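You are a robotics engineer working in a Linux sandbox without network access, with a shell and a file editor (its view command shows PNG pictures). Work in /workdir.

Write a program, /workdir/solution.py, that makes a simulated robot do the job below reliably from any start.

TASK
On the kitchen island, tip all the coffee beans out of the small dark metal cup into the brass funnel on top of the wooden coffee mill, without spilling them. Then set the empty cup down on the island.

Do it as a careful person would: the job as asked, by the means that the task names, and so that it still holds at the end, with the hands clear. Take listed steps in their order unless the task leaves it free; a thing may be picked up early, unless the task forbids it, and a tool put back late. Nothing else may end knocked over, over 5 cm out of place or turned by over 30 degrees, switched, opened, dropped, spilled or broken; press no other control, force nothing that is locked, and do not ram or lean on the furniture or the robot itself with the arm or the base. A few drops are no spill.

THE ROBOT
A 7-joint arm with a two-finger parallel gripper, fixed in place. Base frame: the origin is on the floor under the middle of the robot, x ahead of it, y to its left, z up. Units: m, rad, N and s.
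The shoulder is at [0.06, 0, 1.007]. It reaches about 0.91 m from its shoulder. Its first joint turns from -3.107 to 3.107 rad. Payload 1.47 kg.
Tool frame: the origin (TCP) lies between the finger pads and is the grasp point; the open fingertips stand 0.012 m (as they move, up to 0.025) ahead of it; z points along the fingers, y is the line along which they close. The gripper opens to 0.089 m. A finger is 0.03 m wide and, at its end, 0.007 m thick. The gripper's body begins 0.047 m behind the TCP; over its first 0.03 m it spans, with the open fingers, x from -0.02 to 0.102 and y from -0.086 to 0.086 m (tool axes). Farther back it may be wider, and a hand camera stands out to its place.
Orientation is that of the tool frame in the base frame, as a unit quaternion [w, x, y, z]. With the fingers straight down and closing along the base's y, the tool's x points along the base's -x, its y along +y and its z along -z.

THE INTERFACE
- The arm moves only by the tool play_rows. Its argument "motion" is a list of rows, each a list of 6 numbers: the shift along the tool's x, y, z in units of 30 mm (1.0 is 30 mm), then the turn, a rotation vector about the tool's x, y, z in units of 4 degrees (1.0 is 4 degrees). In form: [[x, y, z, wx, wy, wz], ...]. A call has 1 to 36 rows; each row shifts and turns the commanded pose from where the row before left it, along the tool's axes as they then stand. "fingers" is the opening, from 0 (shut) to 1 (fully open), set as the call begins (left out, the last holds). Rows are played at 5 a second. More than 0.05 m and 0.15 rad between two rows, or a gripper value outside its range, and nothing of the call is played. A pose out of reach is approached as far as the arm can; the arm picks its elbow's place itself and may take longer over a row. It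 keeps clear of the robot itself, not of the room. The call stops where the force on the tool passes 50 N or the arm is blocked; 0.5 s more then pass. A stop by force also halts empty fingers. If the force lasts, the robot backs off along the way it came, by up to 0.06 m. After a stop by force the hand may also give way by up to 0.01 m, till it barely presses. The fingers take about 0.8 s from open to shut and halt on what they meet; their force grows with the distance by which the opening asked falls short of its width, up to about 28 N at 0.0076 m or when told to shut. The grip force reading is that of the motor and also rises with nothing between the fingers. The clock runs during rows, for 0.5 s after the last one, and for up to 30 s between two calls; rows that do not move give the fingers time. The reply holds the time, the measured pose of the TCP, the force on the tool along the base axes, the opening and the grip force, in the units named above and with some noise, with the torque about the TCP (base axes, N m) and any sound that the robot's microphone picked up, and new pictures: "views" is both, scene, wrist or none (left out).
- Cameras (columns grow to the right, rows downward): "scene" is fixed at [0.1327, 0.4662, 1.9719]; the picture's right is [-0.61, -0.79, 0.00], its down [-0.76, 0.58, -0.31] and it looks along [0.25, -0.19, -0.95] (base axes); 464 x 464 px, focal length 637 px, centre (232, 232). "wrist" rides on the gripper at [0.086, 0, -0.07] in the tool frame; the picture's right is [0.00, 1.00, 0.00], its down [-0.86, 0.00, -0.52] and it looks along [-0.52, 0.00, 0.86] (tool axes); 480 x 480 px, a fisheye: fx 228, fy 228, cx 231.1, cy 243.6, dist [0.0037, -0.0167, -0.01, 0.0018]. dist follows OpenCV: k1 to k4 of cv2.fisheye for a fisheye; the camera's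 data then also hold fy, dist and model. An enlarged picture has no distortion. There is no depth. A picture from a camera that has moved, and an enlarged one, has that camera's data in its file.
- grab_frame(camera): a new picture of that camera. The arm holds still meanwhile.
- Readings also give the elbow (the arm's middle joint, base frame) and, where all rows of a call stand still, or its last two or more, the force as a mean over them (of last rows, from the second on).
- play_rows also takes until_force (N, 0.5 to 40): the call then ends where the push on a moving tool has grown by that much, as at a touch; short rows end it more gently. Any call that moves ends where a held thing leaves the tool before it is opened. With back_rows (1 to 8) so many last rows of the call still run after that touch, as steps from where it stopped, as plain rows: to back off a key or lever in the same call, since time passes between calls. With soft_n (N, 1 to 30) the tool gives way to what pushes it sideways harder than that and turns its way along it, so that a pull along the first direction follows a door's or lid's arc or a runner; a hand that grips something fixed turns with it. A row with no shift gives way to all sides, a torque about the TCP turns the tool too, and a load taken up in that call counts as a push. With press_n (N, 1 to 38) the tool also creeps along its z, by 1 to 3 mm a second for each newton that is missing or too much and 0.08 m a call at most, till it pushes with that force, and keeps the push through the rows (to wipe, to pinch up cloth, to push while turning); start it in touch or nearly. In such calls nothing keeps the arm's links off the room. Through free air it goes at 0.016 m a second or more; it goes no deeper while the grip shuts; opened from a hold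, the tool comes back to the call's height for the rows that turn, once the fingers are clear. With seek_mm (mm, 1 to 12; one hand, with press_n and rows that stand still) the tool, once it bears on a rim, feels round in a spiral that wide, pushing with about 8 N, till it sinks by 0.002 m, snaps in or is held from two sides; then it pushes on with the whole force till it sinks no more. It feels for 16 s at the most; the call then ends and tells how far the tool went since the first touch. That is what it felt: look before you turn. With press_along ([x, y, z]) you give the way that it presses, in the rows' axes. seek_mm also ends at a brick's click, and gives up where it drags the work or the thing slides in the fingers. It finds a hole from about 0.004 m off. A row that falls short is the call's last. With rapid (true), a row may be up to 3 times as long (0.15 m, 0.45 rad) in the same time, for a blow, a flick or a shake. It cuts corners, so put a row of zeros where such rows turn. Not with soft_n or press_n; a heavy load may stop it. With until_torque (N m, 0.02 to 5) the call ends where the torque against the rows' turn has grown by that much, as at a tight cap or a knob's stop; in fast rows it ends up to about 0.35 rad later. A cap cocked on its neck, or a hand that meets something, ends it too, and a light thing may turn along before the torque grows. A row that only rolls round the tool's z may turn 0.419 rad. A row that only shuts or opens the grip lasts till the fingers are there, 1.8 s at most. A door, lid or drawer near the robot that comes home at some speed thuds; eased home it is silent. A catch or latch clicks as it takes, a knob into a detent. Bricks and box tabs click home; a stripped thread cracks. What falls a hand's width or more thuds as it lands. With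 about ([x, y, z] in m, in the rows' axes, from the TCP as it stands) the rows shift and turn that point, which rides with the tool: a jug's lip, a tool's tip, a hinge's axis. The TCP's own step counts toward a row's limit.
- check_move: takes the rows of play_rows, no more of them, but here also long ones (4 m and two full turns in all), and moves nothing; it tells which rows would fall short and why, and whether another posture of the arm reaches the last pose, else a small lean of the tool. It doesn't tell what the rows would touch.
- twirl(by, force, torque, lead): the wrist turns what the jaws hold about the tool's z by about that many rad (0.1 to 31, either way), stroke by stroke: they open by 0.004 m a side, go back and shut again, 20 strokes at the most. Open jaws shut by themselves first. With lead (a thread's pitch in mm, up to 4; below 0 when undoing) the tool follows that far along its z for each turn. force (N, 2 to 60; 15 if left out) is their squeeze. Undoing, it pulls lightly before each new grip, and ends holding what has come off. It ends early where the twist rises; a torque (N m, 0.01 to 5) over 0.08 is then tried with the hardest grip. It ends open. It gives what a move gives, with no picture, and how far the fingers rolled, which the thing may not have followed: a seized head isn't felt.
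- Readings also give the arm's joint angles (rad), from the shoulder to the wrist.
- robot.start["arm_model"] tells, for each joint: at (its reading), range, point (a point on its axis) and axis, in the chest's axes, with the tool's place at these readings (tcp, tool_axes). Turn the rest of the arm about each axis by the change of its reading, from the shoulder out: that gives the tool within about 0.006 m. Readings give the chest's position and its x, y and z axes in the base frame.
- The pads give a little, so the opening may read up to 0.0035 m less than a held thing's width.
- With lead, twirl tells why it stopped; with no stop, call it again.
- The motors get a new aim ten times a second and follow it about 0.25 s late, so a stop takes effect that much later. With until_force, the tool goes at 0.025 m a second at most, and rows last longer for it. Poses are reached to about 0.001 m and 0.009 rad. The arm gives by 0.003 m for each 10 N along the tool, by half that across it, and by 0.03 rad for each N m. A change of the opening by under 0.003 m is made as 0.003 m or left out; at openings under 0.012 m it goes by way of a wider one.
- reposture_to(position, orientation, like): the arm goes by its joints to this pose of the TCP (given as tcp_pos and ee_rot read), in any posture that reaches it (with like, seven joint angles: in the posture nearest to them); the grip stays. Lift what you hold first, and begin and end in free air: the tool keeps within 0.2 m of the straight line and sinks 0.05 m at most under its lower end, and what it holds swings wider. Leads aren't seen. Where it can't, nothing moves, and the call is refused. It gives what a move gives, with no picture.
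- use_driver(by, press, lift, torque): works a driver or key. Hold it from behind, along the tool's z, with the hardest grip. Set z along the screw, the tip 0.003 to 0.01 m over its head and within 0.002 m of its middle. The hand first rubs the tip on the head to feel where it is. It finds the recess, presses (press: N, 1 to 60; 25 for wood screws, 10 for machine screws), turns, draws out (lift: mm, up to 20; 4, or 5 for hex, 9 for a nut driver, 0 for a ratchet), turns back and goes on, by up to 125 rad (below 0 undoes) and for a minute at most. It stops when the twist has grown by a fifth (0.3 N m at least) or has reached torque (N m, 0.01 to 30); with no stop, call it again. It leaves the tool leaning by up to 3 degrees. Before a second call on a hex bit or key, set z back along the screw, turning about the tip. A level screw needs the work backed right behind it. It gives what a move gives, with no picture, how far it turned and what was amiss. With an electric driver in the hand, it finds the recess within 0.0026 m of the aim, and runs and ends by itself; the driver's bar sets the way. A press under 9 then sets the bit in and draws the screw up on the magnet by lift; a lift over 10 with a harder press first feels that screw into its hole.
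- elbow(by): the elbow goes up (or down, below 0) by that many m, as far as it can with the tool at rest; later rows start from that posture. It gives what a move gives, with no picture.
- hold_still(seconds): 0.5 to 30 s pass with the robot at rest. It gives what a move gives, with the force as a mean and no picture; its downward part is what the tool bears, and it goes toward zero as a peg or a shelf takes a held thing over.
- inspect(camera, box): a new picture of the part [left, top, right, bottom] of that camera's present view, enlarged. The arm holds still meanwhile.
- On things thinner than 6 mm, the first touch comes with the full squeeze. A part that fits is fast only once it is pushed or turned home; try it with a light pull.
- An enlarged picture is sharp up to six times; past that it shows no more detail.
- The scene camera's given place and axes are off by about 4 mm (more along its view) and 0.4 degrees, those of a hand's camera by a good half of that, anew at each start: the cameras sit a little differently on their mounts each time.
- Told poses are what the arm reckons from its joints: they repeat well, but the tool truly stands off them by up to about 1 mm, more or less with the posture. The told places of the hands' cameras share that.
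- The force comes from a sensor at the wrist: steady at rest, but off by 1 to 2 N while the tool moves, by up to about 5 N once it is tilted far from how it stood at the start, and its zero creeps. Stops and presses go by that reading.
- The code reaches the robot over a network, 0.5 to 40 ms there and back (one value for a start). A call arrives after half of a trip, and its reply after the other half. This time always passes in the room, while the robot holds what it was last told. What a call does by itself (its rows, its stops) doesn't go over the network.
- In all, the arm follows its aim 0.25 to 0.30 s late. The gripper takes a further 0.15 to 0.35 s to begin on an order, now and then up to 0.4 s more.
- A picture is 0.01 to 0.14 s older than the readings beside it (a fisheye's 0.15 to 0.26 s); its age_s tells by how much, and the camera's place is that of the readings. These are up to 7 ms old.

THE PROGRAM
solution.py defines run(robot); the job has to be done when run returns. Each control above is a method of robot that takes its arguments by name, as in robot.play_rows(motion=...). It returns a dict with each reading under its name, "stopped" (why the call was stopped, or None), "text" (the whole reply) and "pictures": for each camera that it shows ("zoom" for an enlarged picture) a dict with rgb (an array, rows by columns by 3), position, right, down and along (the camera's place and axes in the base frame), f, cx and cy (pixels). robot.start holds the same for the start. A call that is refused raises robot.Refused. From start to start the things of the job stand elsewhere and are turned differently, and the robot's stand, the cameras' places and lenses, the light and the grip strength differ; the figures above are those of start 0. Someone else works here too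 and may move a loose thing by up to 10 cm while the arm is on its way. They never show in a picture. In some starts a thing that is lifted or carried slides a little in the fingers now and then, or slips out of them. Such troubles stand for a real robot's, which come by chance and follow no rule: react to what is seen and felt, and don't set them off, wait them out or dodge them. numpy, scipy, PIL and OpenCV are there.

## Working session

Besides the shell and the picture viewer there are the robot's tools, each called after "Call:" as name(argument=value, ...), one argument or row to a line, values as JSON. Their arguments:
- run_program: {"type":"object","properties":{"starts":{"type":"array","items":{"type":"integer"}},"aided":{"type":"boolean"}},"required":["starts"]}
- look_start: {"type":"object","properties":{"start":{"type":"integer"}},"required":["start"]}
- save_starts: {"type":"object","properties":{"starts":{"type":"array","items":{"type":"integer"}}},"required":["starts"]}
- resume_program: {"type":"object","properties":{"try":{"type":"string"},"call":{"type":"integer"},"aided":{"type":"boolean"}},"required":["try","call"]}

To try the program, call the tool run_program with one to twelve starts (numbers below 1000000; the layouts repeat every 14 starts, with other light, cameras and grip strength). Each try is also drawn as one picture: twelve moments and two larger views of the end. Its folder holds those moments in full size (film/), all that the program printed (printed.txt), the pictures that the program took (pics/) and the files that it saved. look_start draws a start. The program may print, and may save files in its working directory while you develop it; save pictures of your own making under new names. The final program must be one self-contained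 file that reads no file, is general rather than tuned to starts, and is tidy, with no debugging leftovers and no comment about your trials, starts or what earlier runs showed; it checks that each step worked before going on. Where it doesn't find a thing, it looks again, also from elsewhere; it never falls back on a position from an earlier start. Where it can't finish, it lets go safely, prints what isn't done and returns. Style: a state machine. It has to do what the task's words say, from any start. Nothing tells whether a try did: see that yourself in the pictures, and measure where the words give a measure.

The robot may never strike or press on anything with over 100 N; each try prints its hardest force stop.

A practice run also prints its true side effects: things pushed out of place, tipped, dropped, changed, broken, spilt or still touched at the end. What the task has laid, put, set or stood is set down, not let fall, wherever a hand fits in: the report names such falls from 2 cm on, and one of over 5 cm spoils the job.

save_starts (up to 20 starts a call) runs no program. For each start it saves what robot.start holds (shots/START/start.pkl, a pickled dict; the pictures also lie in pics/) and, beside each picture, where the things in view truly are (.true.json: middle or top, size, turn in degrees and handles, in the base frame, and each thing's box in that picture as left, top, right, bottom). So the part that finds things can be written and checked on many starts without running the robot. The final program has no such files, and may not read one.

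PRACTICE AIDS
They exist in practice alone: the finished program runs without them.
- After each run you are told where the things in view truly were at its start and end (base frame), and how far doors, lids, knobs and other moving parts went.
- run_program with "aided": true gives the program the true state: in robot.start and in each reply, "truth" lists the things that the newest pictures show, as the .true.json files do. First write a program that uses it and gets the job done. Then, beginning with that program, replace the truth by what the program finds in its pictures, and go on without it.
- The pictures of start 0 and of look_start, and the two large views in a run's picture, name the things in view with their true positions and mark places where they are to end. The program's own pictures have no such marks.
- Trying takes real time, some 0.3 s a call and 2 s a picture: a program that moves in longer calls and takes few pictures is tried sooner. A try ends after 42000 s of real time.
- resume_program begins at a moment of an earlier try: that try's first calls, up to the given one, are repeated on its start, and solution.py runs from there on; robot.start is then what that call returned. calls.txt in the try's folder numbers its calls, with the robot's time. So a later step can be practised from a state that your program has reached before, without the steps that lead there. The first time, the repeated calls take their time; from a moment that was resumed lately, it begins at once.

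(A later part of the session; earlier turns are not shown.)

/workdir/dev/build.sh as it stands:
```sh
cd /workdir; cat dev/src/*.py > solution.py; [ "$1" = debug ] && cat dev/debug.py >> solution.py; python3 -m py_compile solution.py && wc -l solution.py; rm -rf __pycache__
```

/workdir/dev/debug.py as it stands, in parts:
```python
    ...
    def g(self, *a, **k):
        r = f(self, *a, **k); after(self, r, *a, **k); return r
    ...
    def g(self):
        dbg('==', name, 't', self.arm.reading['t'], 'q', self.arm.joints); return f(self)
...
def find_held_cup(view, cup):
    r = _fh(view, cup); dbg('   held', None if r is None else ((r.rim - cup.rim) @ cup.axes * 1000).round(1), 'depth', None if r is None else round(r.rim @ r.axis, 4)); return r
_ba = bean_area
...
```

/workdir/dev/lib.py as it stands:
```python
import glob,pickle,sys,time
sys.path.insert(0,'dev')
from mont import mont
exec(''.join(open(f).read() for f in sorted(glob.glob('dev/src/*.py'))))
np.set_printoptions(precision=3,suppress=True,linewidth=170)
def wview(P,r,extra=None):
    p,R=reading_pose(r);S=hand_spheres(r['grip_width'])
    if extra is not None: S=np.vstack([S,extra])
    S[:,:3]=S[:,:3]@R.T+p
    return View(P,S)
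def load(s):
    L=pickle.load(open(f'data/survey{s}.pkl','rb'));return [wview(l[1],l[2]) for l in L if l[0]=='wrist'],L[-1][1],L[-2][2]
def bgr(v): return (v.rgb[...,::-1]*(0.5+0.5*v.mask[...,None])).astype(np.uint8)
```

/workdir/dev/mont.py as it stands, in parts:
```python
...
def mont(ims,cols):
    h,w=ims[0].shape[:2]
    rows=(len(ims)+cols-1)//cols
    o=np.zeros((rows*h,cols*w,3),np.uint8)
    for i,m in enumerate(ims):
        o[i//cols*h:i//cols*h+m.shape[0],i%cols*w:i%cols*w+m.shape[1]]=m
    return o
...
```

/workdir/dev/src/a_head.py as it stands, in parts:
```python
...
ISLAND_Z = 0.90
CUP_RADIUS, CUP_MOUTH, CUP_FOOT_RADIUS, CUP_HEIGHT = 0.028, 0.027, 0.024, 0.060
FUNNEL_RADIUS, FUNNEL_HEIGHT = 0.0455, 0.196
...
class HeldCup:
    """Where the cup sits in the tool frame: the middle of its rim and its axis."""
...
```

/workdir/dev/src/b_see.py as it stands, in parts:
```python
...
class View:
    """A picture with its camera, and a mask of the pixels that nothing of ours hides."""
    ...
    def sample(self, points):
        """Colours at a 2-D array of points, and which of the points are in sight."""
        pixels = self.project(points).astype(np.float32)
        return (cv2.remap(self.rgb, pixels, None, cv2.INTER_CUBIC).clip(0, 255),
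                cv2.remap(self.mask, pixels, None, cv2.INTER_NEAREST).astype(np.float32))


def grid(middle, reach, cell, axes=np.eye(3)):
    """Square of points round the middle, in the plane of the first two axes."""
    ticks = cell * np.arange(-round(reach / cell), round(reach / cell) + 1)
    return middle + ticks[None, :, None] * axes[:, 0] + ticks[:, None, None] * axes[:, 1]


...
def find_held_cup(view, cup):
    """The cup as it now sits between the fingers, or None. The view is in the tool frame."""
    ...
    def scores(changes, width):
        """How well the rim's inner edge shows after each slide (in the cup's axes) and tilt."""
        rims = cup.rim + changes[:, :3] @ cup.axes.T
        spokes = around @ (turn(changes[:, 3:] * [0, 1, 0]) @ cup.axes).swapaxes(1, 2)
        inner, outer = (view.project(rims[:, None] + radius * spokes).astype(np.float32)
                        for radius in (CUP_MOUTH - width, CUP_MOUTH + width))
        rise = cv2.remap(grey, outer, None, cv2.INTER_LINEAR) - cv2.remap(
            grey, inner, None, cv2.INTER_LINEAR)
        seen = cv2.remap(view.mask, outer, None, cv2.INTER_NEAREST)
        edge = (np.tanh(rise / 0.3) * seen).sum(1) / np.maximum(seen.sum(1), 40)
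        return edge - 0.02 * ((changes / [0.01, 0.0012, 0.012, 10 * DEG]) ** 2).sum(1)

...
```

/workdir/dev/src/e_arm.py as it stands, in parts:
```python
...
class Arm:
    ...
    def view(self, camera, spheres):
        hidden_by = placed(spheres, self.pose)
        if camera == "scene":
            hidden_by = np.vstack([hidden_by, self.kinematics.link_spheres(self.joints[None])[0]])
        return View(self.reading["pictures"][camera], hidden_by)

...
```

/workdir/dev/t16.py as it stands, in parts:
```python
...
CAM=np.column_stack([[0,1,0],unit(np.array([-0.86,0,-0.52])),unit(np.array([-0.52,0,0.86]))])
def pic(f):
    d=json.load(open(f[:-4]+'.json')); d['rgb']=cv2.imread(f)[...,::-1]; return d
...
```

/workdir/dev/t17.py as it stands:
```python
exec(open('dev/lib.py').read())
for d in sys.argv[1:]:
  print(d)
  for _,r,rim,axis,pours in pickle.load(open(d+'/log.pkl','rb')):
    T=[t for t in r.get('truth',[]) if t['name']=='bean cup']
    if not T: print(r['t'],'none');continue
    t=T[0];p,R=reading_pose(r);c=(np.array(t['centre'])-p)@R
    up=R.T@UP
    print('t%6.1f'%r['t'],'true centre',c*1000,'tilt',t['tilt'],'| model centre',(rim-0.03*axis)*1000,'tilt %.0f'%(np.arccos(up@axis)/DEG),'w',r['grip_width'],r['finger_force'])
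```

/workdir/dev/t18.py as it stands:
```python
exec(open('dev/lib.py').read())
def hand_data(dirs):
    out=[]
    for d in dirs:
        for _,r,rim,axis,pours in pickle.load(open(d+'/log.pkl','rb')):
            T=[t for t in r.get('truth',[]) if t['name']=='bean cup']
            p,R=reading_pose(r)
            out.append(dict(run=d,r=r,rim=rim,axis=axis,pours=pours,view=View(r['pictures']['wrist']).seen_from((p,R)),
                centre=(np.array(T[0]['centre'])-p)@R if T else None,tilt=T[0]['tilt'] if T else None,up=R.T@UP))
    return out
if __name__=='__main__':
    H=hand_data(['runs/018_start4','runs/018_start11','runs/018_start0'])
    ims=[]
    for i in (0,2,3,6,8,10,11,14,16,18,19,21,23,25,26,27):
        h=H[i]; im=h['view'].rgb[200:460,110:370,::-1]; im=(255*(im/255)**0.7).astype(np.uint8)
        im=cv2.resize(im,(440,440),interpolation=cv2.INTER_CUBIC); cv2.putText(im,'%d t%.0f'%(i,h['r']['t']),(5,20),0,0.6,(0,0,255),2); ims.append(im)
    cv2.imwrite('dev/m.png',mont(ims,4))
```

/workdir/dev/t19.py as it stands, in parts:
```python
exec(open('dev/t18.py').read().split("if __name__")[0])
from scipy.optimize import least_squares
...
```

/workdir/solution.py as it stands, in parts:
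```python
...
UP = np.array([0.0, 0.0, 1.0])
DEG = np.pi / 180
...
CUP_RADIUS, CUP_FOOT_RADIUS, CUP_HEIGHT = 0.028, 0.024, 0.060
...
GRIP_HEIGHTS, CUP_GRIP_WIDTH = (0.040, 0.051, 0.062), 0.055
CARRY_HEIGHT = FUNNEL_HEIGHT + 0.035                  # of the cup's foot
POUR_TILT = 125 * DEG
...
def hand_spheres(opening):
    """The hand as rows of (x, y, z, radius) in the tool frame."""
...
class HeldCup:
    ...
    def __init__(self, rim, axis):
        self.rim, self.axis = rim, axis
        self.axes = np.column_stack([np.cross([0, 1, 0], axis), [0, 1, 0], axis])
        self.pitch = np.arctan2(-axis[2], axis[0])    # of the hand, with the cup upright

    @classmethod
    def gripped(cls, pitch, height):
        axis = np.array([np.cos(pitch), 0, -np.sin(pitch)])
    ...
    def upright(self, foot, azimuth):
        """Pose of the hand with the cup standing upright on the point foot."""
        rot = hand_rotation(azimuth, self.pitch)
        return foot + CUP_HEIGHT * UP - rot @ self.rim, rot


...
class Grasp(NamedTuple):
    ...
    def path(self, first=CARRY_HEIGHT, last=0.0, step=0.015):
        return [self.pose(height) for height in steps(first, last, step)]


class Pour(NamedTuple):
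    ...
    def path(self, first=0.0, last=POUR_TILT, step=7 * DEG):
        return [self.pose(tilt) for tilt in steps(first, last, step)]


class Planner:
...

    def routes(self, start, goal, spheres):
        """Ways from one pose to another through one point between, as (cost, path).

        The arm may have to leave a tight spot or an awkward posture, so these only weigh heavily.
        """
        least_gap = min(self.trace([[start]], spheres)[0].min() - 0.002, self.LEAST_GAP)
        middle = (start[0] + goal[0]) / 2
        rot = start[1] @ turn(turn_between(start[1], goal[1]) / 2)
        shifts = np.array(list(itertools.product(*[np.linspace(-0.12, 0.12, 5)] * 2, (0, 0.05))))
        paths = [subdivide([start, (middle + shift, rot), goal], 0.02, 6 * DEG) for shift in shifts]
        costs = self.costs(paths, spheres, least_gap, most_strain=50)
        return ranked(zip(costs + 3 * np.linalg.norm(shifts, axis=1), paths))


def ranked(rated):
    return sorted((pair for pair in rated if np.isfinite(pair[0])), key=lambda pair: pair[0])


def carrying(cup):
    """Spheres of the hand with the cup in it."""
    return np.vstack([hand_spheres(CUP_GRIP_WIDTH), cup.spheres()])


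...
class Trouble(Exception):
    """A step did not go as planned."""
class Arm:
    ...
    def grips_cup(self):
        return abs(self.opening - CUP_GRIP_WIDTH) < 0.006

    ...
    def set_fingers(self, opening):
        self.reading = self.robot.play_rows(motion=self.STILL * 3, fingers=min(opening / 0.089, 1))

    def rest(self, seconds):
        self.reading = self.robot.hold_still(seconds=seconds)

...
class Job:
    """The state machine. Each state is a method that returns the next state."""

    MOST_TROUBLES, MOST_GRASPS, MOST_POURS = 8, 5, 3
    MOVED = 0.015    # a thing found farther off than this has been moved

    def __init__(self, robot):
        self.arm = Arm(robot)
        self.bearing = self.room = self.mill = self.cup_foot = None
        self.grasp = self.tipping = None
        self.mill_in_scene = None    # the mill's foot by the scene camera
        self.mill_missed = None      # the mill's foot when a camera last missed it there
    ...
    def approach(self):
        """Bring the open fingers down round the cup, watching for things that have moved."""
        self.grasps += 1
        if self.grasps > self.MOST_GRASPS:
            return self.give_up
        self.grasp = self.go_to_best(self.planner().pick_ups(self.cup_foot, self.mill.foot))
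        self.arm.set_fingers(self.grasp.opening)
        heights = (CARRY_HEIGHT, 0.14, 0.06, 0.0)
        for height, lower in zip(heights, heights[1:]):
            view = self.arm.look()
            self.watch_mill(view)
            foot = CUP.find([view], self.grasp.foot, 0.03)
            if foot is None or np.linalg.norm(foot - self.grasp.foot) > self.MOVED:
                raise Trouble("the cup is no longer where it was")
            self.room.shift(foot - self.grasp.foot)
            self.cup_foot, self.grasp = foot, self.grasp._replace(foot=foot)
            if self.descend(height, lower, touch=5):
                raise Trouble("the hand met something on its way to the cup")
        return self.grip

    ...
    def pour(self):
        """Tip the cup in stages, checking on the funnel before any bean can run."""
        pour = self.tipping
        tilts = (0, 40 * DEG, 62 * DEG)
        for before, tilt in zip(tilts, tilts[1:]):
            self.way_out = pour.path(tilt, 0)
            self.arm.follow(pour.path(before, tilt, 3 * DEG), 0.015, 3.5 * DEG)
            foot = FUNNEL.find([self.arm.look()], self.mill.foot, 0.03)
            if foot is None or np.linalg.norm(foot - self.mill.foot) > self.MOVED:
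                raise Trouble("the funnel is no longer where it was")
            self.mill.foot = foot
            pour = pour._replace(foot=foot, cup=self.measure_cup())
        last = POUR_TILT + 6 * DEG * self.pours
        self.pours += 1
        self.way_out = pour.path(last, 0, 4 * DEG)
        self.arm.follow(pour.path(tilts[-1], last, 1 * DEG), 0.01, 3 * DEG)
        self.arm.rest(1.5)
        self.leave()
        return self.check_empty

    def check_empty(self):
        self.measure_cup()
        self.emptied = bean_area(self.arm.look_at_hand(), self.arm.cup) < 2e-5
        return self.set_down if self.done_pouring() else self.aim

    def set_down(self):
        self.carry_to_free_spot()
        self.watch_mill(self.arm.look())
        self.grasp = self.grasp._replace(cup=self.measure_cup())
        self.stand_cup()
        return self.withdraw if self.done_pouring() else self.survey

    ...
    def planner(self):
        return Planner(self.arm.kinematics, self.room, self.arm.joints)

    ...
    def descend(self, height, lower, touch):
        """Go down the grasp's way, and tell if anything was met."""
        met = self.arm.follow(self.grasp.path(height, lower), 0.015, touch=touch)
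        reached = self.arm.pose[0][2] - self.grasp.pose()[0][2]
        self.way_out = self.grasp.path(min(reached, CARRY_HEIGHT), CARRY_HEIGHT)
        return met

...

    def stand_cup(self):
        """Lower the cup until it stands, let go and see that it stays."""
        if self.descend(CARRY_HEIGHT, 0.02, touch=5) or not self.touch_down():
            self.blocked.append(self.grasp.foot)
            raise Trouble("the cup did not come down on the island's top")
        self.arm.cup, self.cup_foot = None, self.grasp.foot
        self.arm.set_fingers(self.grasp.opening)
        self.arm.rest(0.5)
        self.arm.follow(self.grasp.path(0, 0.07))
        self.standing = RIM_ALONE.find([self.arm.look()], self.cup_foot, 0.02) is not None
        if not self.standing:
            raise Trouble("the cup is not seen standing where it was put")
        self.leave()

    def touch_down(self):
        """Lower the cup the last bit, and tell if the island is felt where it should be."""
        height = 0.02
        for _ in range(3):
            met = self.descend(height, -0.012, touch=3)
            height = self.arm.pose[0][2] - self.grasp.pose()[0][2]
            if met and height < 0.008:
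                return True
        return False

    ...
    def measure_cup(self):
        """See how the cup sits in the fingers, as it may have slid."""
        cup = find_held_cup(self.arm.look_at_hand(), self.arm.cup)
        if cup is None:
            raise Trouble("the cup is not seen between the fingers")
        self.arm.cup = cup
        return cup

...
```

```bash
cd /workdir && python3 - <<'EOF'
def sub(f,a,b,n=1):
    s=open(f).read(); assert s.count(a)>=1,(f,a); open(f,'w').write(s.replace(a,b,n))
A,B,D,E,F=['dev/src/%s.py'%n for n in 'a_head b_see d_plan e_arm f_job'.split()]
sub(B,'np.tanh(rise / 0.3)','np.tanh(rise.clip(0) / 0.3)')
sub(A,'0.028, 0.027, 0.024','0.028, 0.0272, 0.024')
sub(A,'''    # of the hand, with the cup upright
''','''    # of the hand, with the cup upright
        hand = hand_spheres(CUP_GRIP_WIDTH)           # which reaches below a cup that slid far up
        self.length = max(CUP_HEIGHT, ((rim - hand[:, :3]) @ axis + hand[:, 3]).max())
''')
sub(A,'''        """Pose of the hand with the cup standing upright on the point foot."""''','''        """Pose of the hand with the cup upright and as low as it can be over the point foot."""''')
sub(A,"foot + CUP_HEIGHT * UP - rot @ self.rim","foot + self.length * UP - rot @ self.rim")
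sub(E,"abs(self.opening - CUP_GRIP_WIDTH) < 0.006","2 * CUP_FOOT_RADIUS - 0.004 < self.opening < 2 * CUP_RADIUS + 0.005")
sub(D,'''    def routes(self''','''    def pour_ends(self, pour, tilt):
        """The rest of a pour at a few heights over the funnel, as (cost, pour), the best first."""
        pours = [pour._replace(lift=lift) for lift in (0.0, 0.006, 0.012)]
        costs = self.costs([pour.path(tilt) for pour in pours], carrying(pour.cup))
        return ranked((cost + 200 * pour.lift, pour) for cost, pour in zip(costs, pours))

    def routes(self''')
sub(F,'''            pour = pour._replace(foot=foot, cup=self.measure_cup())
''','''            ends = self.planner().pour_ends(pour._replace(foot=foot, cup=self.measure_cup()), tilt)
            if not ends:
                raise Trouble("the cup has slid too far in the fingers for this pour")
            pour = ends[0][1]
''')
sub(F,'''        self.stand_cup()
        return''','''        self.stand_cup(slack=0.012)
        return''')
sub(F,'''                    self.stand_cup()''','''                    self.stand_cup(slack=0.025)''')
sub(F,"def stand_cup(self):","def stand_cup(self, slack):")
sub(F,"self.descend(CARRY_HEIGHT, 0.02, touch=5) or not self.touch_down()","self.descend(CARRY_HEIGHT, 0.03, touch=5) or not self.touch_down(0.03, slack)")
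sub(F,'''        self.arm.set_fingers(self.grasp.opening)
        self.arm.rest(0.5)
''','''        for opening in (2 * CUP_RADIUS + 0.004, self.grasp.opening):
            self.arm.set_fingers(opening)
            self.arm.rest(0.5)
''')
sub(F,'''    def touch_down(self):
        """Lower the cup the last bit, and tell if the island is felt where it should be."""
        height = 0.02
''','''    def touch_down(self, height, slack):
        """Lower the cup the last bit, and tell if the island is felt about where it should be."""
''')
sub(F,"self.descend(height, -0.012, touch=3)","self.descend(height, -0.02, touch=3)")
sub(F,"height < 0.008","height < slack")
sub('dev/debug.py',"'depth', None if r is None else round(r.rim @ r.axis, 4))","'depth', None if r is None else (round(r.rim @ r.axis, 4), round(r.pitch / DEG, 1)))")
EOF
sh dev/build.sh debug && python3 - <<'EOF'
s=open('/workdir/solution.py').read()
s=s.replace("last = POUR_TILT + 6 * DEG * self.pours","last = 103 * DEG + 4 * DEG * self.pours").replace("= 8, 5, 3","= 8, 5, 6").replace("self.arm.cup) < 2e-5","self.arm.cup) < -1")
open('/workdir/solution.py','w').write(s)
import json,glob
for k in (2,16):
  d=json.load(open(glob.glob(f'/workdir/shots/{k}/pics/*scene*.true.json')[0])); print([(t['name'],t['centre']) for t in d['things']])
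EOF
```

```text
1286 solution.py
[('bean cup', [0.552, 0.206, 0.93]), ('coffee mill', [0.573, 0.041, 0.998])]
[('bean cup', [0.552, 0.206, 0.93]), ('coffee mill', [0.573, 0.041, 0.998])]
```

Call:
run_program(
  starts=[9,13,3,7],
  aided=true,
)

```text
start 9: the program ran to its end; ended at 386 s after 147 calls; force stops 0; side effects: none; picture: runs/019_start9/film.png
truly, at the start (base frame, m): bean cup middle [0.344, 0.344, 0.93], turned 85.0 degrees; coffee mill middle [0.489, 0.315, 0.998], turned -4.0 degrees
truly, at the end (base frame, m): bean cup middle [0.347, 0.348, 0.93], turned 98.0 degrees; coffee mill middle [0.489, 0.315, 0.998], turned -4.0 degrees; mill crank middle [0.583, 0.308, 1.053], turned to 0.0 degrees (shut 0.0, open 360.0); mill drawer middle [0.487, 0.294, 0.931], slid to 0.0 (shut 0.0, open 0.075); sponge middle [0.25, 0.35, 0.916]; soda maker head middle [0.422, 0.667, 1.328], slid to 0.0005 (shut 0.0, open 0.131); gas cylinder middle [0.43, 0.588, 1.047], turned -90.0 degrees
truly, parts that move: soda maker head slides from 0 (shut) to 131 (open) mm: 0.5 at the start, 0.5 to 0.5 on the way, 0.5 at the end; mill crank turns from 0 (shut) to 360 (open) degrees: 0 at the start, 0 to 0 on the way, 0 at the end; mill drawer slides from 0 (shut) to 75 (open) mm: 0 at the start, 0 to 0 on the way, 0 at the end; kitchen scale tare button slides from 0 (shut) to 2 (open) mm: -0 at the start, -0 to -0 on the way, -0 at the end
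Not done: the cup was not seen to be emptied into the funnel.

start 13: the program ran to its end; ended at 390 s after 148 calls; force stops 0; side effects: none; picture: runs/019_start13/film.png
truly, at the start (base frame, m): bean cup middle [0.325, 0.573, 0.93], turned -131.0 degrees; coffee mill middle [0.485, 0.49, 0.998], turned 27.0 degrees
truly, at the end (base frame, m): bean cup middle [0.325, 0.576, 0.93], turned -131.0 degrees; coffee mill middle [0.485, 0.49, 0.998], turned 27.0 degrees; sponge middle [0.3, 0.45, 0.916]; strawberry middle [0.159, 0.48, 0.919], turned 110.0 degrees; strawberry middle [0.115, 0.45, 0.919], turned 100.0 degrees; mill crank middle [0.569, 0.533, 1.053], turned to -0.0 degrees (shut 0.0, open 360.0); berry punnet middle [0.135, 0.48, 0.91], turned -90.0 degrees
truly, parts that move: mill crank turns from 0 (shut) to 360 (open) degrees: -0 at the start, -0 to -0 on the way, -0 at the end; mill drawer slides from 0 (shut) to 75 (open) mm: 0 at the start, 0 to 0 on the way, 0 at the end; soda maker head slides from 0 (shut) to 131 (open) mm: 0.5 at the start, 0.5 to 0.5 on the way, 0.5 at the end; kitchen scale tare button slides from 0 (shut) to 2 (open) mm: -0 at the start, -0 to -0 on the way, -0 at the end
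Not done: the cup was not seen to be emptied into the funnel.

start 3: the program ran to its end; ended at 499 s after 202 calls; force stops 0; side effects: none; picture: runs/019_start3/film.png
truly, at the start (base frame, m): bean cup middle [0.217, 0.495, 0.93], turned 99.0 degrees; coffee mill middle [0.335, 0.439, 0.998], turned 0.0 degrees
truly, at the end (base frame, m): bean cup middle [0.15, 0.467, 0.93], turned 102.0 degrees; coffee mill middle [0.335, 0.439, 0.998], turned 0.0 degrees; mill crank middle [0.429, 0.44, 1.053], turned to -0.0 degrees (shut 0.0, open 360.0); soda maker head middle [0.372, 0.667, 1.328], slid to 0.0005 (shut 0.0, open 0.131); sponge middle [0.2, 0.35, 0.916]; mill drawer middle [0.335, 0.418, 0.931], slid to 0.0 (shut 0.0, open 0.075); gas cylinder middle [0.38, 0.588, 1.047], turned -90.0 degrees; strawberry middle [0.059, 0.38, 0.919], turned 110.0 degrees; rice jar middle [0.18, 0.58, 0.955], turned -90.0 degrees; strawberry middle [0.015, 0.35, 0.919], turned 100.0 degrees; berry punnet middle [0.035, 0.38, 0.91], turned -90.0 degrees; strawberry middle [0.013, 0.41, 0.919], turned 90.0 degrees; soda maker middle [0.38, 0.67, 1.137], turned -90.0 degrees
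truly, parts that move: mill crank turns from 0 (shut) to 360 (open) degrees: -0 at the start, -0 to -0 on the way, -0 at the end; soda maker head slides from 0 (shut) to 131 (open) mm: 0.5 at the start, 0.5 to 0.5 on the way, 0.5 at the end; mill drawer slides from 0 (shut) to 75 (open) mm: 0 at the start, 0 to 0 on the way, 0 at the end; kitchen scale tare button slides from 0 (shut) to 2 (open) mm: -0 at the start, -0 to -0 on the way, -0 at the end
Not done: the cup was not seen to be emptied into the funnel.

start 7: the program ran to its end; ended at 666 s after 285 calls; force stops 0; side effects: none; picture: runs/019_start7/film.png
truly, at the start (base frame, m): bean cup middle [0.198, 0.545, 0.93], turned 111.0 degrees; coffee mill middle [0.49, 0.513, 0.998], turned 162.0 degrees
truly, at the end (base frame, m): bean cup middle [0.212, 0.54, 0.93], turned 109.0 degrees; coffee mill middle [0.49, 0.513, 0.998], turned 162.0 degrees; strawberry middle [0.065, 0.45, 0.919], turned 100.0 degrees; strawberry middle [0.109, 0.48, 0.919], turned 110.0 degrees; strawberry middle [0.063, 0.51, 0.919], turned 90.0 degrees; berry punnet middle [0.085, 0.48, 0.91], turned -90.0 degrees; mill crank middle [0.4, 0.542, 1.053], turned to -0.0 degrees (shut 0.0, open 360.0); sponge middle [0.25, 0.45, 0.916]; small bowl middle [0.085, 0.665, 0.926], turned -90.0 degrees; rice jar middle [0.23, 0.68, 0.955], turned -90.0 degrees
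truly, parts that move: mill crank turns from 0 (shut) to 360 (open) degrees: -0 at the start, -0 to -0 on the way, -0 at the end; mill drawer slides from 0 (shut) to 75 (open) mm: 0 at the start, 0 to 0 on the way, 0 at the end; soda maker head slides from 0 (shut) to 131 (open) mm: 0.5 at the start, 0.5 to 0.5 on the way, 0.5 at the end; kitchen scale tare button slides from 0 (shut) to 2 (open) mm: -0 at the start, -0 to -0 on the way, -0 at the end
lift: the cup slipped from the fingers
approach: the cup is no longer where it was
approach: the cup is no longer where it was
approach: the cup is no longer where it was
Not done: the cup was not seen to be emptied into the funnel.
```

```bash
cd /workdir && cut -c1-200 runs/019_start7/debug.txt | head -64; python3 dev/t17.py runs/019_start9 runs/019_start13 runs/019_start3 runs/019_start7 | awk 'NR%3==1 || /runs/' | cut -c1-150; for s in 9 13 3 7; do grep beans runs/019_start$s/debug.txt | tr '\n' ' '; echo; done
```

```text
== prepare t 0.0 q [ 1.468 -0.047  0.063  0.867  0.003  2.321 -1.616]
   find cup 1 scene [0.1938, 0.541] score 0.97
   find funnel 1 scene [0.4808, 0.509] score 0.87
== survey t 9.8 q [ 1.15  -0.737  0.023  2.056  0.042  1.049 -0.035]
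   find funnel 10 fish [0.493, 0.5154] score 0.67
   find cup 10 fish [0.1992, 0.5462] score 0.90
   find jar 10 fish [0.231, 0.6825] score 0.32
   find funnel 1 scene [0.482, 0.5074] score 0.86
== approach t 57.2 q [ 1.349 -0.569  0.099  2.042  0.124  0.888 -0.091]
   plan Grasp rank 0 cost 5.50 foot [0.199 0.546 0.9  ] e 35 rim 0.009 az +0 (0.086, array([0., 0., 0.])) gap 0.022 strain 0.00
   find funnel 1 fish [0.4933, 0.5133] score 0.69
   find cup 1 fish [0.1995, 0.546] score 0.98
   find funnel 1 scene [0.481, 0.5074] score 0.89
   find cup 1 fish [0.1998, 0.5445] score 0.99
   follow dq 0.25 pred [ 1.532 -0.055 -0.194  2.496  0.08  -0.261 -0.076] got [ 1.286 -0.056  0.054  2.494  0.087 -0.255 -0.072] None [-3.2, 0.9, 2.2] [0.1998, 0.5446, 1.0111]
   find funnel 1 scene [0.481, 0.5074] score 0.88
   find cup 1 fish [0.2003, 0.5445] score 1.00
== grip t 84.4 q [ 1.33   0.106 -0.024  2.534 -0.042 -0.463  0.03 ]
   find cup 1 fish [0.2003, 0.5445] score 1.00
== lift t 88.4 q [ 1.33   0.106 -0.024  2.534 -0.04  -0.461  0.028]
   find funnel 1 scene [0.481, 0.5074] score 0.88
   follow dq 0.20 pred [ 1.358 -0.286 -0.039  2.198 -0.025  0.269  0.015] got [ 1.309 -0.236  0.01   2.344  0.002  0.073 -0.005] stopped in row 13: the held thing left the tool; the commanded pose is 
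== recover t 93.0 q [ 1.309 -0.236  0.01   2.344  0.002  0.073 -0.005]
== survey t 96.8 q [ 1.307 -0.283  0.01   2.19   0.017  0.279 -0.016]
   find funnel 10 fish [0.4922, 0.5151] score 0.68
   find cup 10 fish [0.2148, 0.5418] score 0.91
   find jar 10 fish [0.2307, 0.6823] score 0.33
   find funnel 1 scene [0.4832, 0.5091] score 0.86
== approach t 146.8 q [ 1.4   -0.564  0.063  2.039  0.068  0.883 -0.049]
   plan Grasp rank 0 cost 5.07 foot [0.215 0.542 0.9  ] e 49 rim 0.020 az +20 (0.086, array([0., 0., 0.])) gap 0.026 strain 0.29
   find funnel 1 scene [0.4832, 0.5091] score 0.85
   find cup 1 fish [0.2165, 0.5437] score 0.98
   find funnel 1 scene [0.4832, 0.5091] score 0.86
   find cup 1 fish [0.2153, 0.5437] score 0.97
   find funnel 1 scene [0.4832, 0.5091] score 0.88
   find cup 1 fish [0.2153, 0.5427] score 0.99
== grip t 174.7 q [ 1.508  0.073 -0.197  2.262  1.121  0.258 -1.358]
   find cup 1 fish [0.2153, 0.5427] score 0.99
== lift t 178.2 q [ 1.508  0.073 -0.199  2.26   1.119  0.258 -1.356]
   find funnel 1 scene [0.4832, 0.5091] score 0.89
   held [ 0.7  3.4 -3.6] depth (np.float64(0.0164), np.float64(48.6))
== aim t 184.4 q [ 1.511 -0.164 -0.274  1.913  0.33   0.754 -0.583]
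   plan Pour rank 0 cost 3.93 foot [0.493 0.516 0.9  ] e 49 rim 0.016 az +48 (np.float64(-0.5585053606381855), 0.006) gap 0.018 strain 1.18
== pour t 188.0 q [ 1.229  0.253 -0.609  1.414  0.826  1.215 -1.227]
   find funnel 1 fish [0.4906, 0.5125] score 0.73
   held [-0.4  0.2  0.6] depth (np.float64(0.017), np.float64(49.0))
   find funnel 1 fish [0.4906, 0.51] score 0.76
   held [0.3 0.1 0.1] depth (np.float64(0.0172), np.float64(49.3))
== check_empty t 224.2 q [ 1.185  0.232 -0.552  1.419  0.777  1.216 -1.211]
   held [-0.2  0.1  4.5] depth (np.float64(0.0217), np.float64(50.0))
   beans mm2 324
== aim t 225.9 q [ 1.187  0.232 -0.552  1.419  0.777  1.216 -1.21 ]
   plan Pour rank 0 cost 3.82 foot [0.491 0.51  0.9  ] e 50 rim 0.022 az +48 (np.float64(-0.5585053606381855), 0.006) gap 0.018 strain 1.18
== pour t 227.4 q [ 1.194  0.227 -0.552  1.435  0.763  1.206 -1.199]
   find funnel 1 fish [0.4926, 0.5115] score 0.78
   held [-0.3 -0.2  0.5] depth (np.float64(0.0221), np.float64(50.7))
   find funnel 1 fish [0.4906, 0.51] score 0.70
   held [0.4 0.1 0.1] depth (np.float64(0.0223), np.float64(51.6))
== check_empty t 264.4 q [ 1.253  0.243 -0.621  1.436  0.764  1.21  -1.21 ]
   held [0.2 0.  4.8] depth (np.float64(0.027), np.float64(52.5))
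   beans mm2 468
== aim t 266.1 q [ 1.253  0.243 -0.62   1.435  0.764  1.21  -1.208]
   plan Pour rank 0 cost 3.81 foot [0.491 0.51  0.9  ] e 52 rim 0.027 az +60 (np.float64(-0.5585053606381855), 0.0) gap 0.013 strain 1.12
== pour t 267.9 q [ 1.108  0.361 -0.585  1.255  0.838  1.457 -1.393]
runs/019_start9
t 115.0 true centre [-5.807  0.295  6.859] tilt 61 | model centre [-12.274   3.217  10.004] tilt 62 w 0.054 27.5
t 148.9 true centre [-6.526 -0.608  6.588] tilt 39 | model centre [-12.272   3.917   9.994] tilt 40 w 0.054 27.7
t 180.4 true centre [-6.472 -0.062  6.397] tilt 5 | model centre [-12.708   3.5     9.768] tilt 1 w 0.054 28.1
t 221.6 true centre [-6.553  0.329  6.9  ] tilt 6 | model centre [-13.45    3.433   9.363] tilt 0 w 0.054 27.5
t 238.0 true centre [-6.213  0.333  6.581] tilt 59 | model centre [-12.995   3.3     9.12 ] tilt 62 w 0.054 27.8
t 275.2 true centre [-6.059 -0.263  6.705] tilt 38 | model centre [-12.257   3.783  10.581] tilt 40 w 0.054 27.4
t 309.9 true centre [-6.283  0.158  7.183] tilt 10 | model centre [-13.273   3.667   9.198] tilt 3 w 0.054 27.0
t 354.7 true centre [-6.185 -0.264  6.994] tilt 10 | model centre [-13.115   2.967   6.307] tilt 0 w 0.054 27.6
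runs/019_start13
t 115.8 true centre [-6.84   0.487  6.695] tilt 62 | model centre [-6.072 -1.467  7.379] tilt 62 w 0.0552 27.8
t 149.7 true centre [-6.04   0.326  7.112] tilt 39 | model centre [-6.298 -1.717  6.975] tilt 40 w 0.0552 28.0
t 180.9 true centre [-7.171 -0.456  7.127] tilt 2 | model centre [-5.847 -1.6    7.246] tilt 1 w 0.0552 27.2
t 221.6 true centre [-6.493 -0.261  7.345] tilt 2 | model centre [-6.644 -1.533  6.929] tilt 0 w 0.0552 27.7
t 238.6 true centre [-6.329  0.16   7.459] tilt 58 | model centre [-6.603 -1.45   6.161] tilt 62 w 0.0552 27.1
t 275.6 true centre [-5.765 -0.086  7.468] tilt 38 | model centre [-6.273 -1.633  6.487] tilt 40 w 0.0552 27.5
t 309.9 true centre [-6.229 -0.801  7.49 ] tilt 5 | model centre [-5.912 -1.5    7.047] tilt 2 w 0.0552 27.4
t 354.4 true centre [-6.569 -0.827  7.722] tilt 5 | model centre [-6.474 -1.283  6.502] tilt 0 w 0.0552 27.8
runs/019_start3
t 212.3 true centre [-7.421 -0.445  6.534] tilt 0 | model centre [-6.561  0.     7.547] tilt 0 w 0.0557 27.0
t 252.4 true centre [-7.296  0.263  6.376] tilt 0 | model centre [-5.843  2.933  6.377] tilt 0 w 0.0557 27.3
t 268.9 true centre [-7.574  0.13   4.951] tilt 61 | model centre [-6.051  2.883  3.727] tilt 62 w 0.0552 26.7
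t 303.8 true centre [-7.674  0.375  4.225] tilt 39 | model centre [-5.583  2.967  3.793] tilt 40 w 0.0552 25.8
t 336.5 true centre [-7.848 -0.462  3.949] tilt 7 | model centre [-8.916  3.217  1.219] tilt 1 w 0.0552 25.2
t 378.6 true centre [-7.724  0.161  4.156] tilt 8 | model centre [-7.724  2.95   2.205] tilt 0 w 0.0552 25.8
t 395.0 true centre [-7.307  0.019  3.615] tilt 56 | model centre [-8.489  2.883  1.602] tilt 62 w 0.0552 25.3
t 433.2 true centre [-7.55  -0.147  4.002] tilt 36 | model centre [-8.363  2.917  1.328] tilt 40 w 0.0552 26.0
t 469.3 true centre [-7.239  0.373  3.391] tilt 10 | model centre [-8.84   2.95   0.787] tilt 1 w 0.0552 25.7
runs/019_start7
t 184.4 true centre [-7.887  1.049  7.858] tilt 1 | model centre [-6.561  0.     7.547] tilt 0 w 0.054 27.6
t 225.0 true centre [-3.519  1.406  4.098] tilt 1 | model centre [-8.768  3.65   9.341] tilt 0 w 0.0536 26.7
t 241.0 true centre [-2.513  0.707  4.396] tilt 62 | model centre [-4.64   3.633  6.347] tilt 62 w 0.0536 26.0
t 275.8 true centre [1.727 0.571 1.01 ] tilt 39 | model centre [-1.322  3.733  2.716] tilt 40 w 0.0531 24.4
t 307.6 true centre [-0.085  0.398  1.447] tilt 2 | model centre [-0.167  3.733  3.194] tilt 2 w 0.0531 24.2
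t 348.8 true centre [ 3.905  0.478 -1.005] tilt 11 | model centre [-2.895  3.1    1.458] tilt 0 w 0.0527 24.1
t 370.0 true centre [ 7.689 -0.406 -3.879] tilt 61 | model centre [ 4.962  3.4   -3.909] tilt 62 w 0.0521 22.2
t 407.4 true centre [12.951  1.558 -8.822] tilt 3 | model centre [ 8.453  3.933 -5.774] tilt 0 w 0.0512 25.4
   beans mm2 582    beans mm2 207    beans mm2 180    beans mm2 348    beans mm2 0    beans mm2 0 
   beans mm2 157    beans mm2 112    beans mm2 0    beans mm2 0    beans mm2 0    beans mm2 0 
   beans mm2 44    beans mm2 326    beans mm2 130    beans mm2 0    beans mm2 0    beans mm2 0 
   beans mm2 324    beans mm2 468    beans mm2 0    beans mm2 0    beans mm2 27 
```

```bash
cd /workdir && cat > dev/t22.py <<'EOF'
exec(open('dev/t18.py').read().split("if __name__")[0])
def checks(dirs):
    out=[]
    for d in dirs:
        H=hand_data([d])
        out+=[h for g,h in zip(H,H[1:]) if h['r']['t']-g['r']['t']<1.6 and h['pours']]
    return out
if __name__=='__main__':
    ims=[]
    for h in checks(['runs/019_start%d'%s for s in (9,13,3,7)]):
        cup=HeldCup(h['rim'],h['axis']); P=grid(cup.rim-0.056*cup.axis,0.04,0.00025,cup.axes)
        im=h['view'].sample(P)[0][...,::-1].transpose(1,0,2)[::-1]; im=(255*(im/255)**0.7).astype(np.uint8).copy()
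        cv2.circle(im,(160,160),int(0.023/0.00025),(0,0,255),1); cv2.putText(im,'%s p%d'%(h['run'][-2:],h['pours']),(5,20),0,0.6,(0,0,255),2); ims.append(im)
    cv2.imwrite('dev/m.png',mont(ims,6))
EOF
python3 dev/t22.py
```

```text
(no output)
```

View /workdir/dev/m.png

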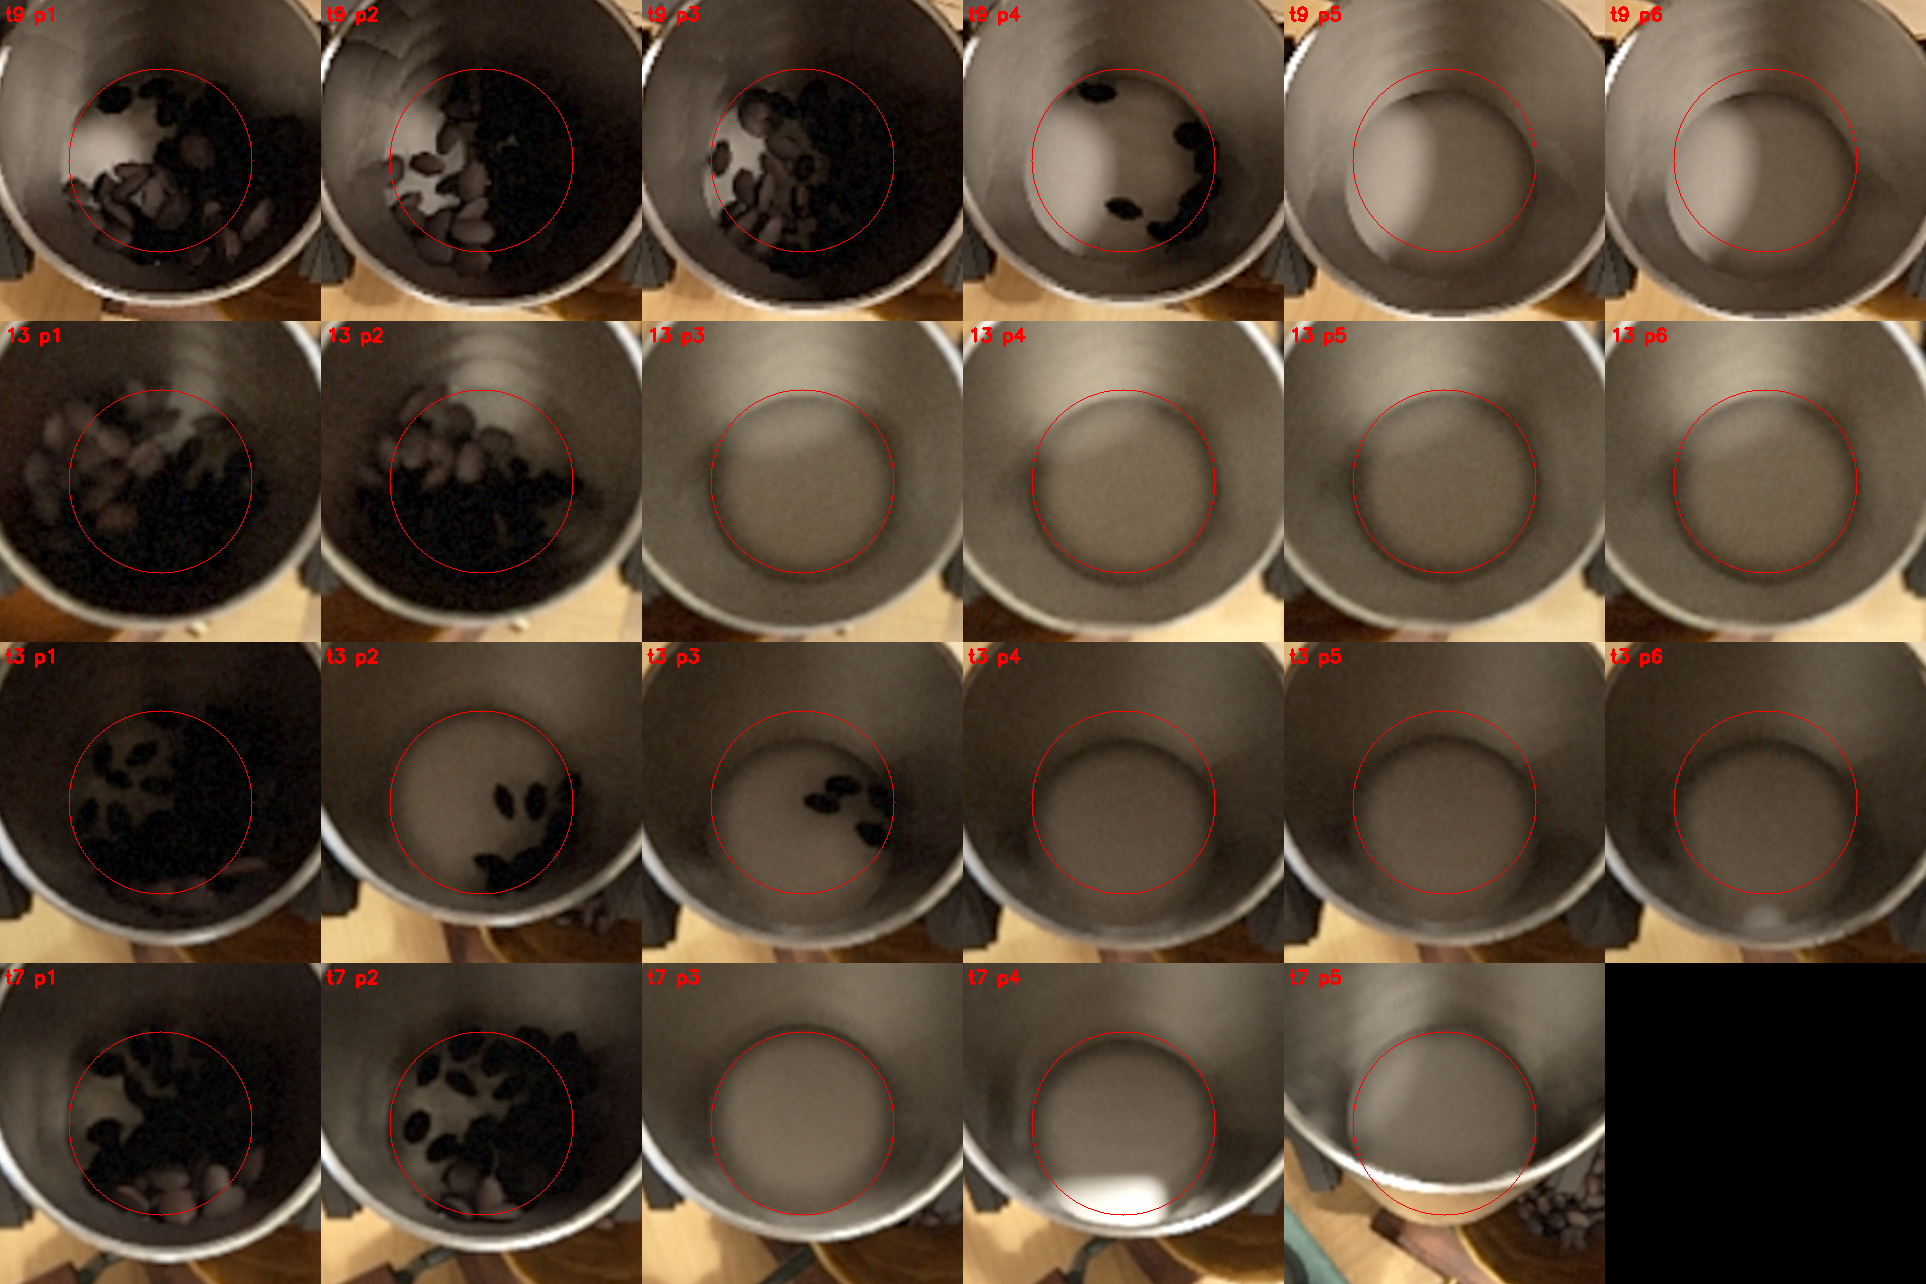

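```bash
cd /workdir && cat > dev/t23.py <<'EOF'
exec(open('dev/t22.py').read().split("if __name__=='__main__':\n    ims")[0])
def stats(view,cup):
    cell=0.0005; bottom=cup.rim-(CUP_HEIGHT-0.005)*cup.axis
    P=grid(bottom,0.035,cell,cup.axes); g=cv2.GaussianBlur(view.sample(P)[0].mean(2),(0,0),2)
    share=((cup.rim-view.position)@cup.axis)/((bottom-view.position)@cup.axis)
    M=view.position+share*(P-view.position)
    m=(np.linalg.norm(P-bottom,axis=-1)<0.027)&(np.linalg.norm(M-cup.rim,axis=-1)<CUP_MOUTH-0.001)
    med=np.median(g[m]); 
    cl=cv2.morphologyEx(g,cv2.MORPH_CLOSE,cv2.getStructuringElement(cv2.MORPH_ELLIPSE,(41,41)))
    return 'med %5.1f min %5.1f ratio %.2f | local %.2f | area<.35 %4.0f <.45 %4.0f'%(med,g[m].min(),g[m].min()/med,(g/cl)[m].min(),(g[m]<.35*med).sum()/4,(g[m]<.45*med).sum()/4)
for h in checks(['runs/019_start%d'%s for s in (9,13,3,7)]+['runs/018_start%d'%s for s in (4,11,0)]+['runs/017_start%d'%s for s in (4,11,12)]+['runs/016_start2','runs/016_start6']):
    cup=HeldCup(h['rim'],h['axis']); v=body0(h) if 0 else h['view']
    if h['run']<'runs/019': cup=find_held_cup(v,cup) or cup
    print(h['run'][5:],h['pours'],stats(v,cup))
EOF
python3 dev/t23.py; grep "find rim" runs/019*/debug.txt runs/018*/debug.txt | cut -c1-100
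```

```text
019_start9 1 med   9.0 min   0.4 ratio 0.04 | local 0.03 | area<.35  720 <.45  801
019_start9 2 med   5.0 min   0.5 ratio 0.09 | local 0.06 | area<.35  736 <.45  873
019_start9 3 med   5.6 min   0.6 ratio 0.11 | local 0.09 | area<.35  667 <.45  838
019_start9 4 med  42.8 min   0.4 ratio 0.01 | local 0.02 | area<.35  436 <.45  517
019_start9 5 med  56.0 min  21.9 ratio 0.39 | local 0.43 | area<.35    0 <.45   56
019_start9 6 med  54.7 min  22.2 ratio 0.40 | local 0.44 | area<.35    0 <.45   46
019_start13 1 med   5.9 min   0.5 ratio 0.09 | local 0.06 | area<.35  621 <.45  809
019_start13 2 med   7.5 min   0.7 ratio 0.09 | local 0.06 | area<.35  812 <.45  937
019_start13 3 med  57.6 min  25.5 ratio 0.44 | local 0.49 | area<.35    0 <.45    2
019_start13 4 med  65.9 min  29.4 ratio 0.45 | local 0.50 | area<.35    0 <.45    1
019_start13 5 med  55.8 min  24.0 ratio 0.43 | local 0.47 | area<.35    0 <.45    6
019_start13 6 med  59.4 min  27.0 ratio 0.45 | local 0.48 | area<.35    0 <.45    0
019_start3 1 med   2.5 min   0.4 ratio 0.15 | local 0.06 | area<.35  305 <.45  543
019_start3 2 med  28.1 min   0.7 ratio 0.02 | local 0.02 | area<.35  429 <.45  481
019_start3 3 med  31.4 min   1.0 ratio 0.03 | local 0.05 | area<.35  286 <.45  364
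019_start3 4 med  36.6 min   9.6 ratio 0.26 | local 0.45 | area<.35   28 <.45  145
019_start3 5 med  38.5 min  10.3 ratio 0.27 | local 0.45 | area<.35   36 <.45  139
019_start3 6 med  35.6 min  10.2 ratio 0.29 | local 0.46 | area<.35   23 <.45  150
019_start7 1 med   5.7 min   0.8 ratio 0.15 | local 0.04 | area<.35  533 <.45  783
019_start7 2 med   7.6 min   0.9 ratio 0.12 | local 0.03 | area<.35  660 <.45  826
019_start7 3 med  56.3 min  20.0 ratio 0.35 | local 0.50 | area<.35    0 <.45   80
019_start7 4 med  54.8 min  14.9 ratio 0.27 | local 0.37 | area<.35   30 <.45   93
019_start7 5 med  63.0 min  10.9 ratio 0.17 | local 0.20 | area<.35   48 <.45   80
018_start4 1 med  62.4 min  27.3 ratio 0.44 | local 0.45 | area<.35    0 <.45    9
018_start11 1 med  41.9 min  17.2 ratio 0.41 | local 0.49 | area<.35    0 <.45   18
018_start0 1 med  51.5 min  16.6 ratio 0.32 | local 0.31 | area<.35    8 <.45   99
018_start0 2 med  43.3 min   9.6 ratio 0.22 | local 0.25 | area<.35   49 <.45  108
017_start4 1 med  56.8 min  17.6 ratio 0.31 | local 0.28 | area<.35   13 <.45  107
017_start4 2 med  47.8 min  10.2 ratio 0.21 | local 0.18 | area<.35   30 <.45  118
017_start11 1 med  42.1 min  19.1 ratio 0.45 | local 0.48 | area<.35    0 <.45    0
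017_start12 1 med  30.7 min   8.3 ratio 0.27 | local 0.34 | area<.35   26 <.45  101
016_start2 1 med  56.3 min  25.4 ratio 0.45 | local 0.44 | area<.35    0 <.45    0
016_start6 1 med  44.4 min  20.8 ratio 0.47 | local 0.48 | area<.35    0 <.45    0
runs/019_start13/debug.txt:   find rim 1 fish [0.3249, 0.5758] score 0.77
runs/019_start3/debug.txt:   find rim 1 fish [0.1503, 0.4564] score 0.99
runs/019_start3/debug.txt:   find rim 1 fish [0.1528, 0.4681] score 0.78
runs/019_start7/debug.txt:   find rim 1 fish [0.2138, 0.5427] score 0.81
runs/019_start7/debug.txt:   find rim 10 fish [0.2133, 0.5402] score 0.66
runs/019_start7/debug.txt:   find rim 10 fish [0.2151, 0.5422] score 0.67
runs/019_start7/debug.txt:   find rim 10 fish [0.2137, 0.542] score 0.69
runs/019_start7/debug.txt:   find rim 10 fish [0.2152, 0.5423] score 0.68
runs/019_start9/debug.txt:   find rim 1 fish [0.3482, 0.3454] score 0.54
runs/018_start0/debug.txt:   find rim 1 fish [0.3103, 0.46] score 0.96
runs/018_start11/debug.txt:   find rim 1 fish [0.2517, 0.5024] score 0.99
runs/018_start11/debug.txt:   find rim 1 fish [0.2516, 0.5017] score 0.87
runs/018_start4/debug.txt:   find rim 1 fish [0.3494, 0.5617] score 0.80
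```

```bash
cd /workdir && cat > dev/t24.py <<'EOF'
exec(open('dev/t16.py').read().split("def two")[0])
ims=[]
AX=np.column_stack([[0,1,0],[0,0,-1],[1,0,0]])
for run in ['018_start4','018_start11','018_start0','019_start9','019_start13','019_start3','019_start7','017_start12','016_start2','016_start6']:
    fs=sorted(glob.glob(f'runs/{run}/pics/*_wrist.png'))[1:11]
    P=grid(np.array([0.015,0,-0.01]),0.07,0.0004,AX); G=[]
    for f in fs:
        d=pic(f); d['position']=[0.086,0,-0.07]; d['right'],d['down'],d['along']=CAM.T
        G.append(View(d).sample(P)[0])
    G=np.median(G,0)[80:240].astype(np.uint8)[...,::-1].copy(); cv2.line(G,(175,0),(175,160),(0,0,255),1); cv2.putText(G,run,(5,15),0,0.5,(0,0,255),1); ims.append(cv2.resize(G,None,fx=2,fy=2))
cv2.imwrite('dev/m.png',mont(ims,2))
EOF
python3 dev/t24.py; cat runs/019_start7/pics/007_wrist.json
```

```text
{"position": [0.087, 0.3904, 1.4113], "right": [0.9979, -0.066, 0.0004], "down": [-0.064, -0.9689, -0.2393], "along": [0.0162, 0.2388, -0.9709], "f": 228.0, "cx": 231.1, "cy": 243.6, "fy": 228.0, "dist": [0.0037, -0.0167, -0.01, 0.0018], "model": "fisheye", "age_s": 0.2}
```

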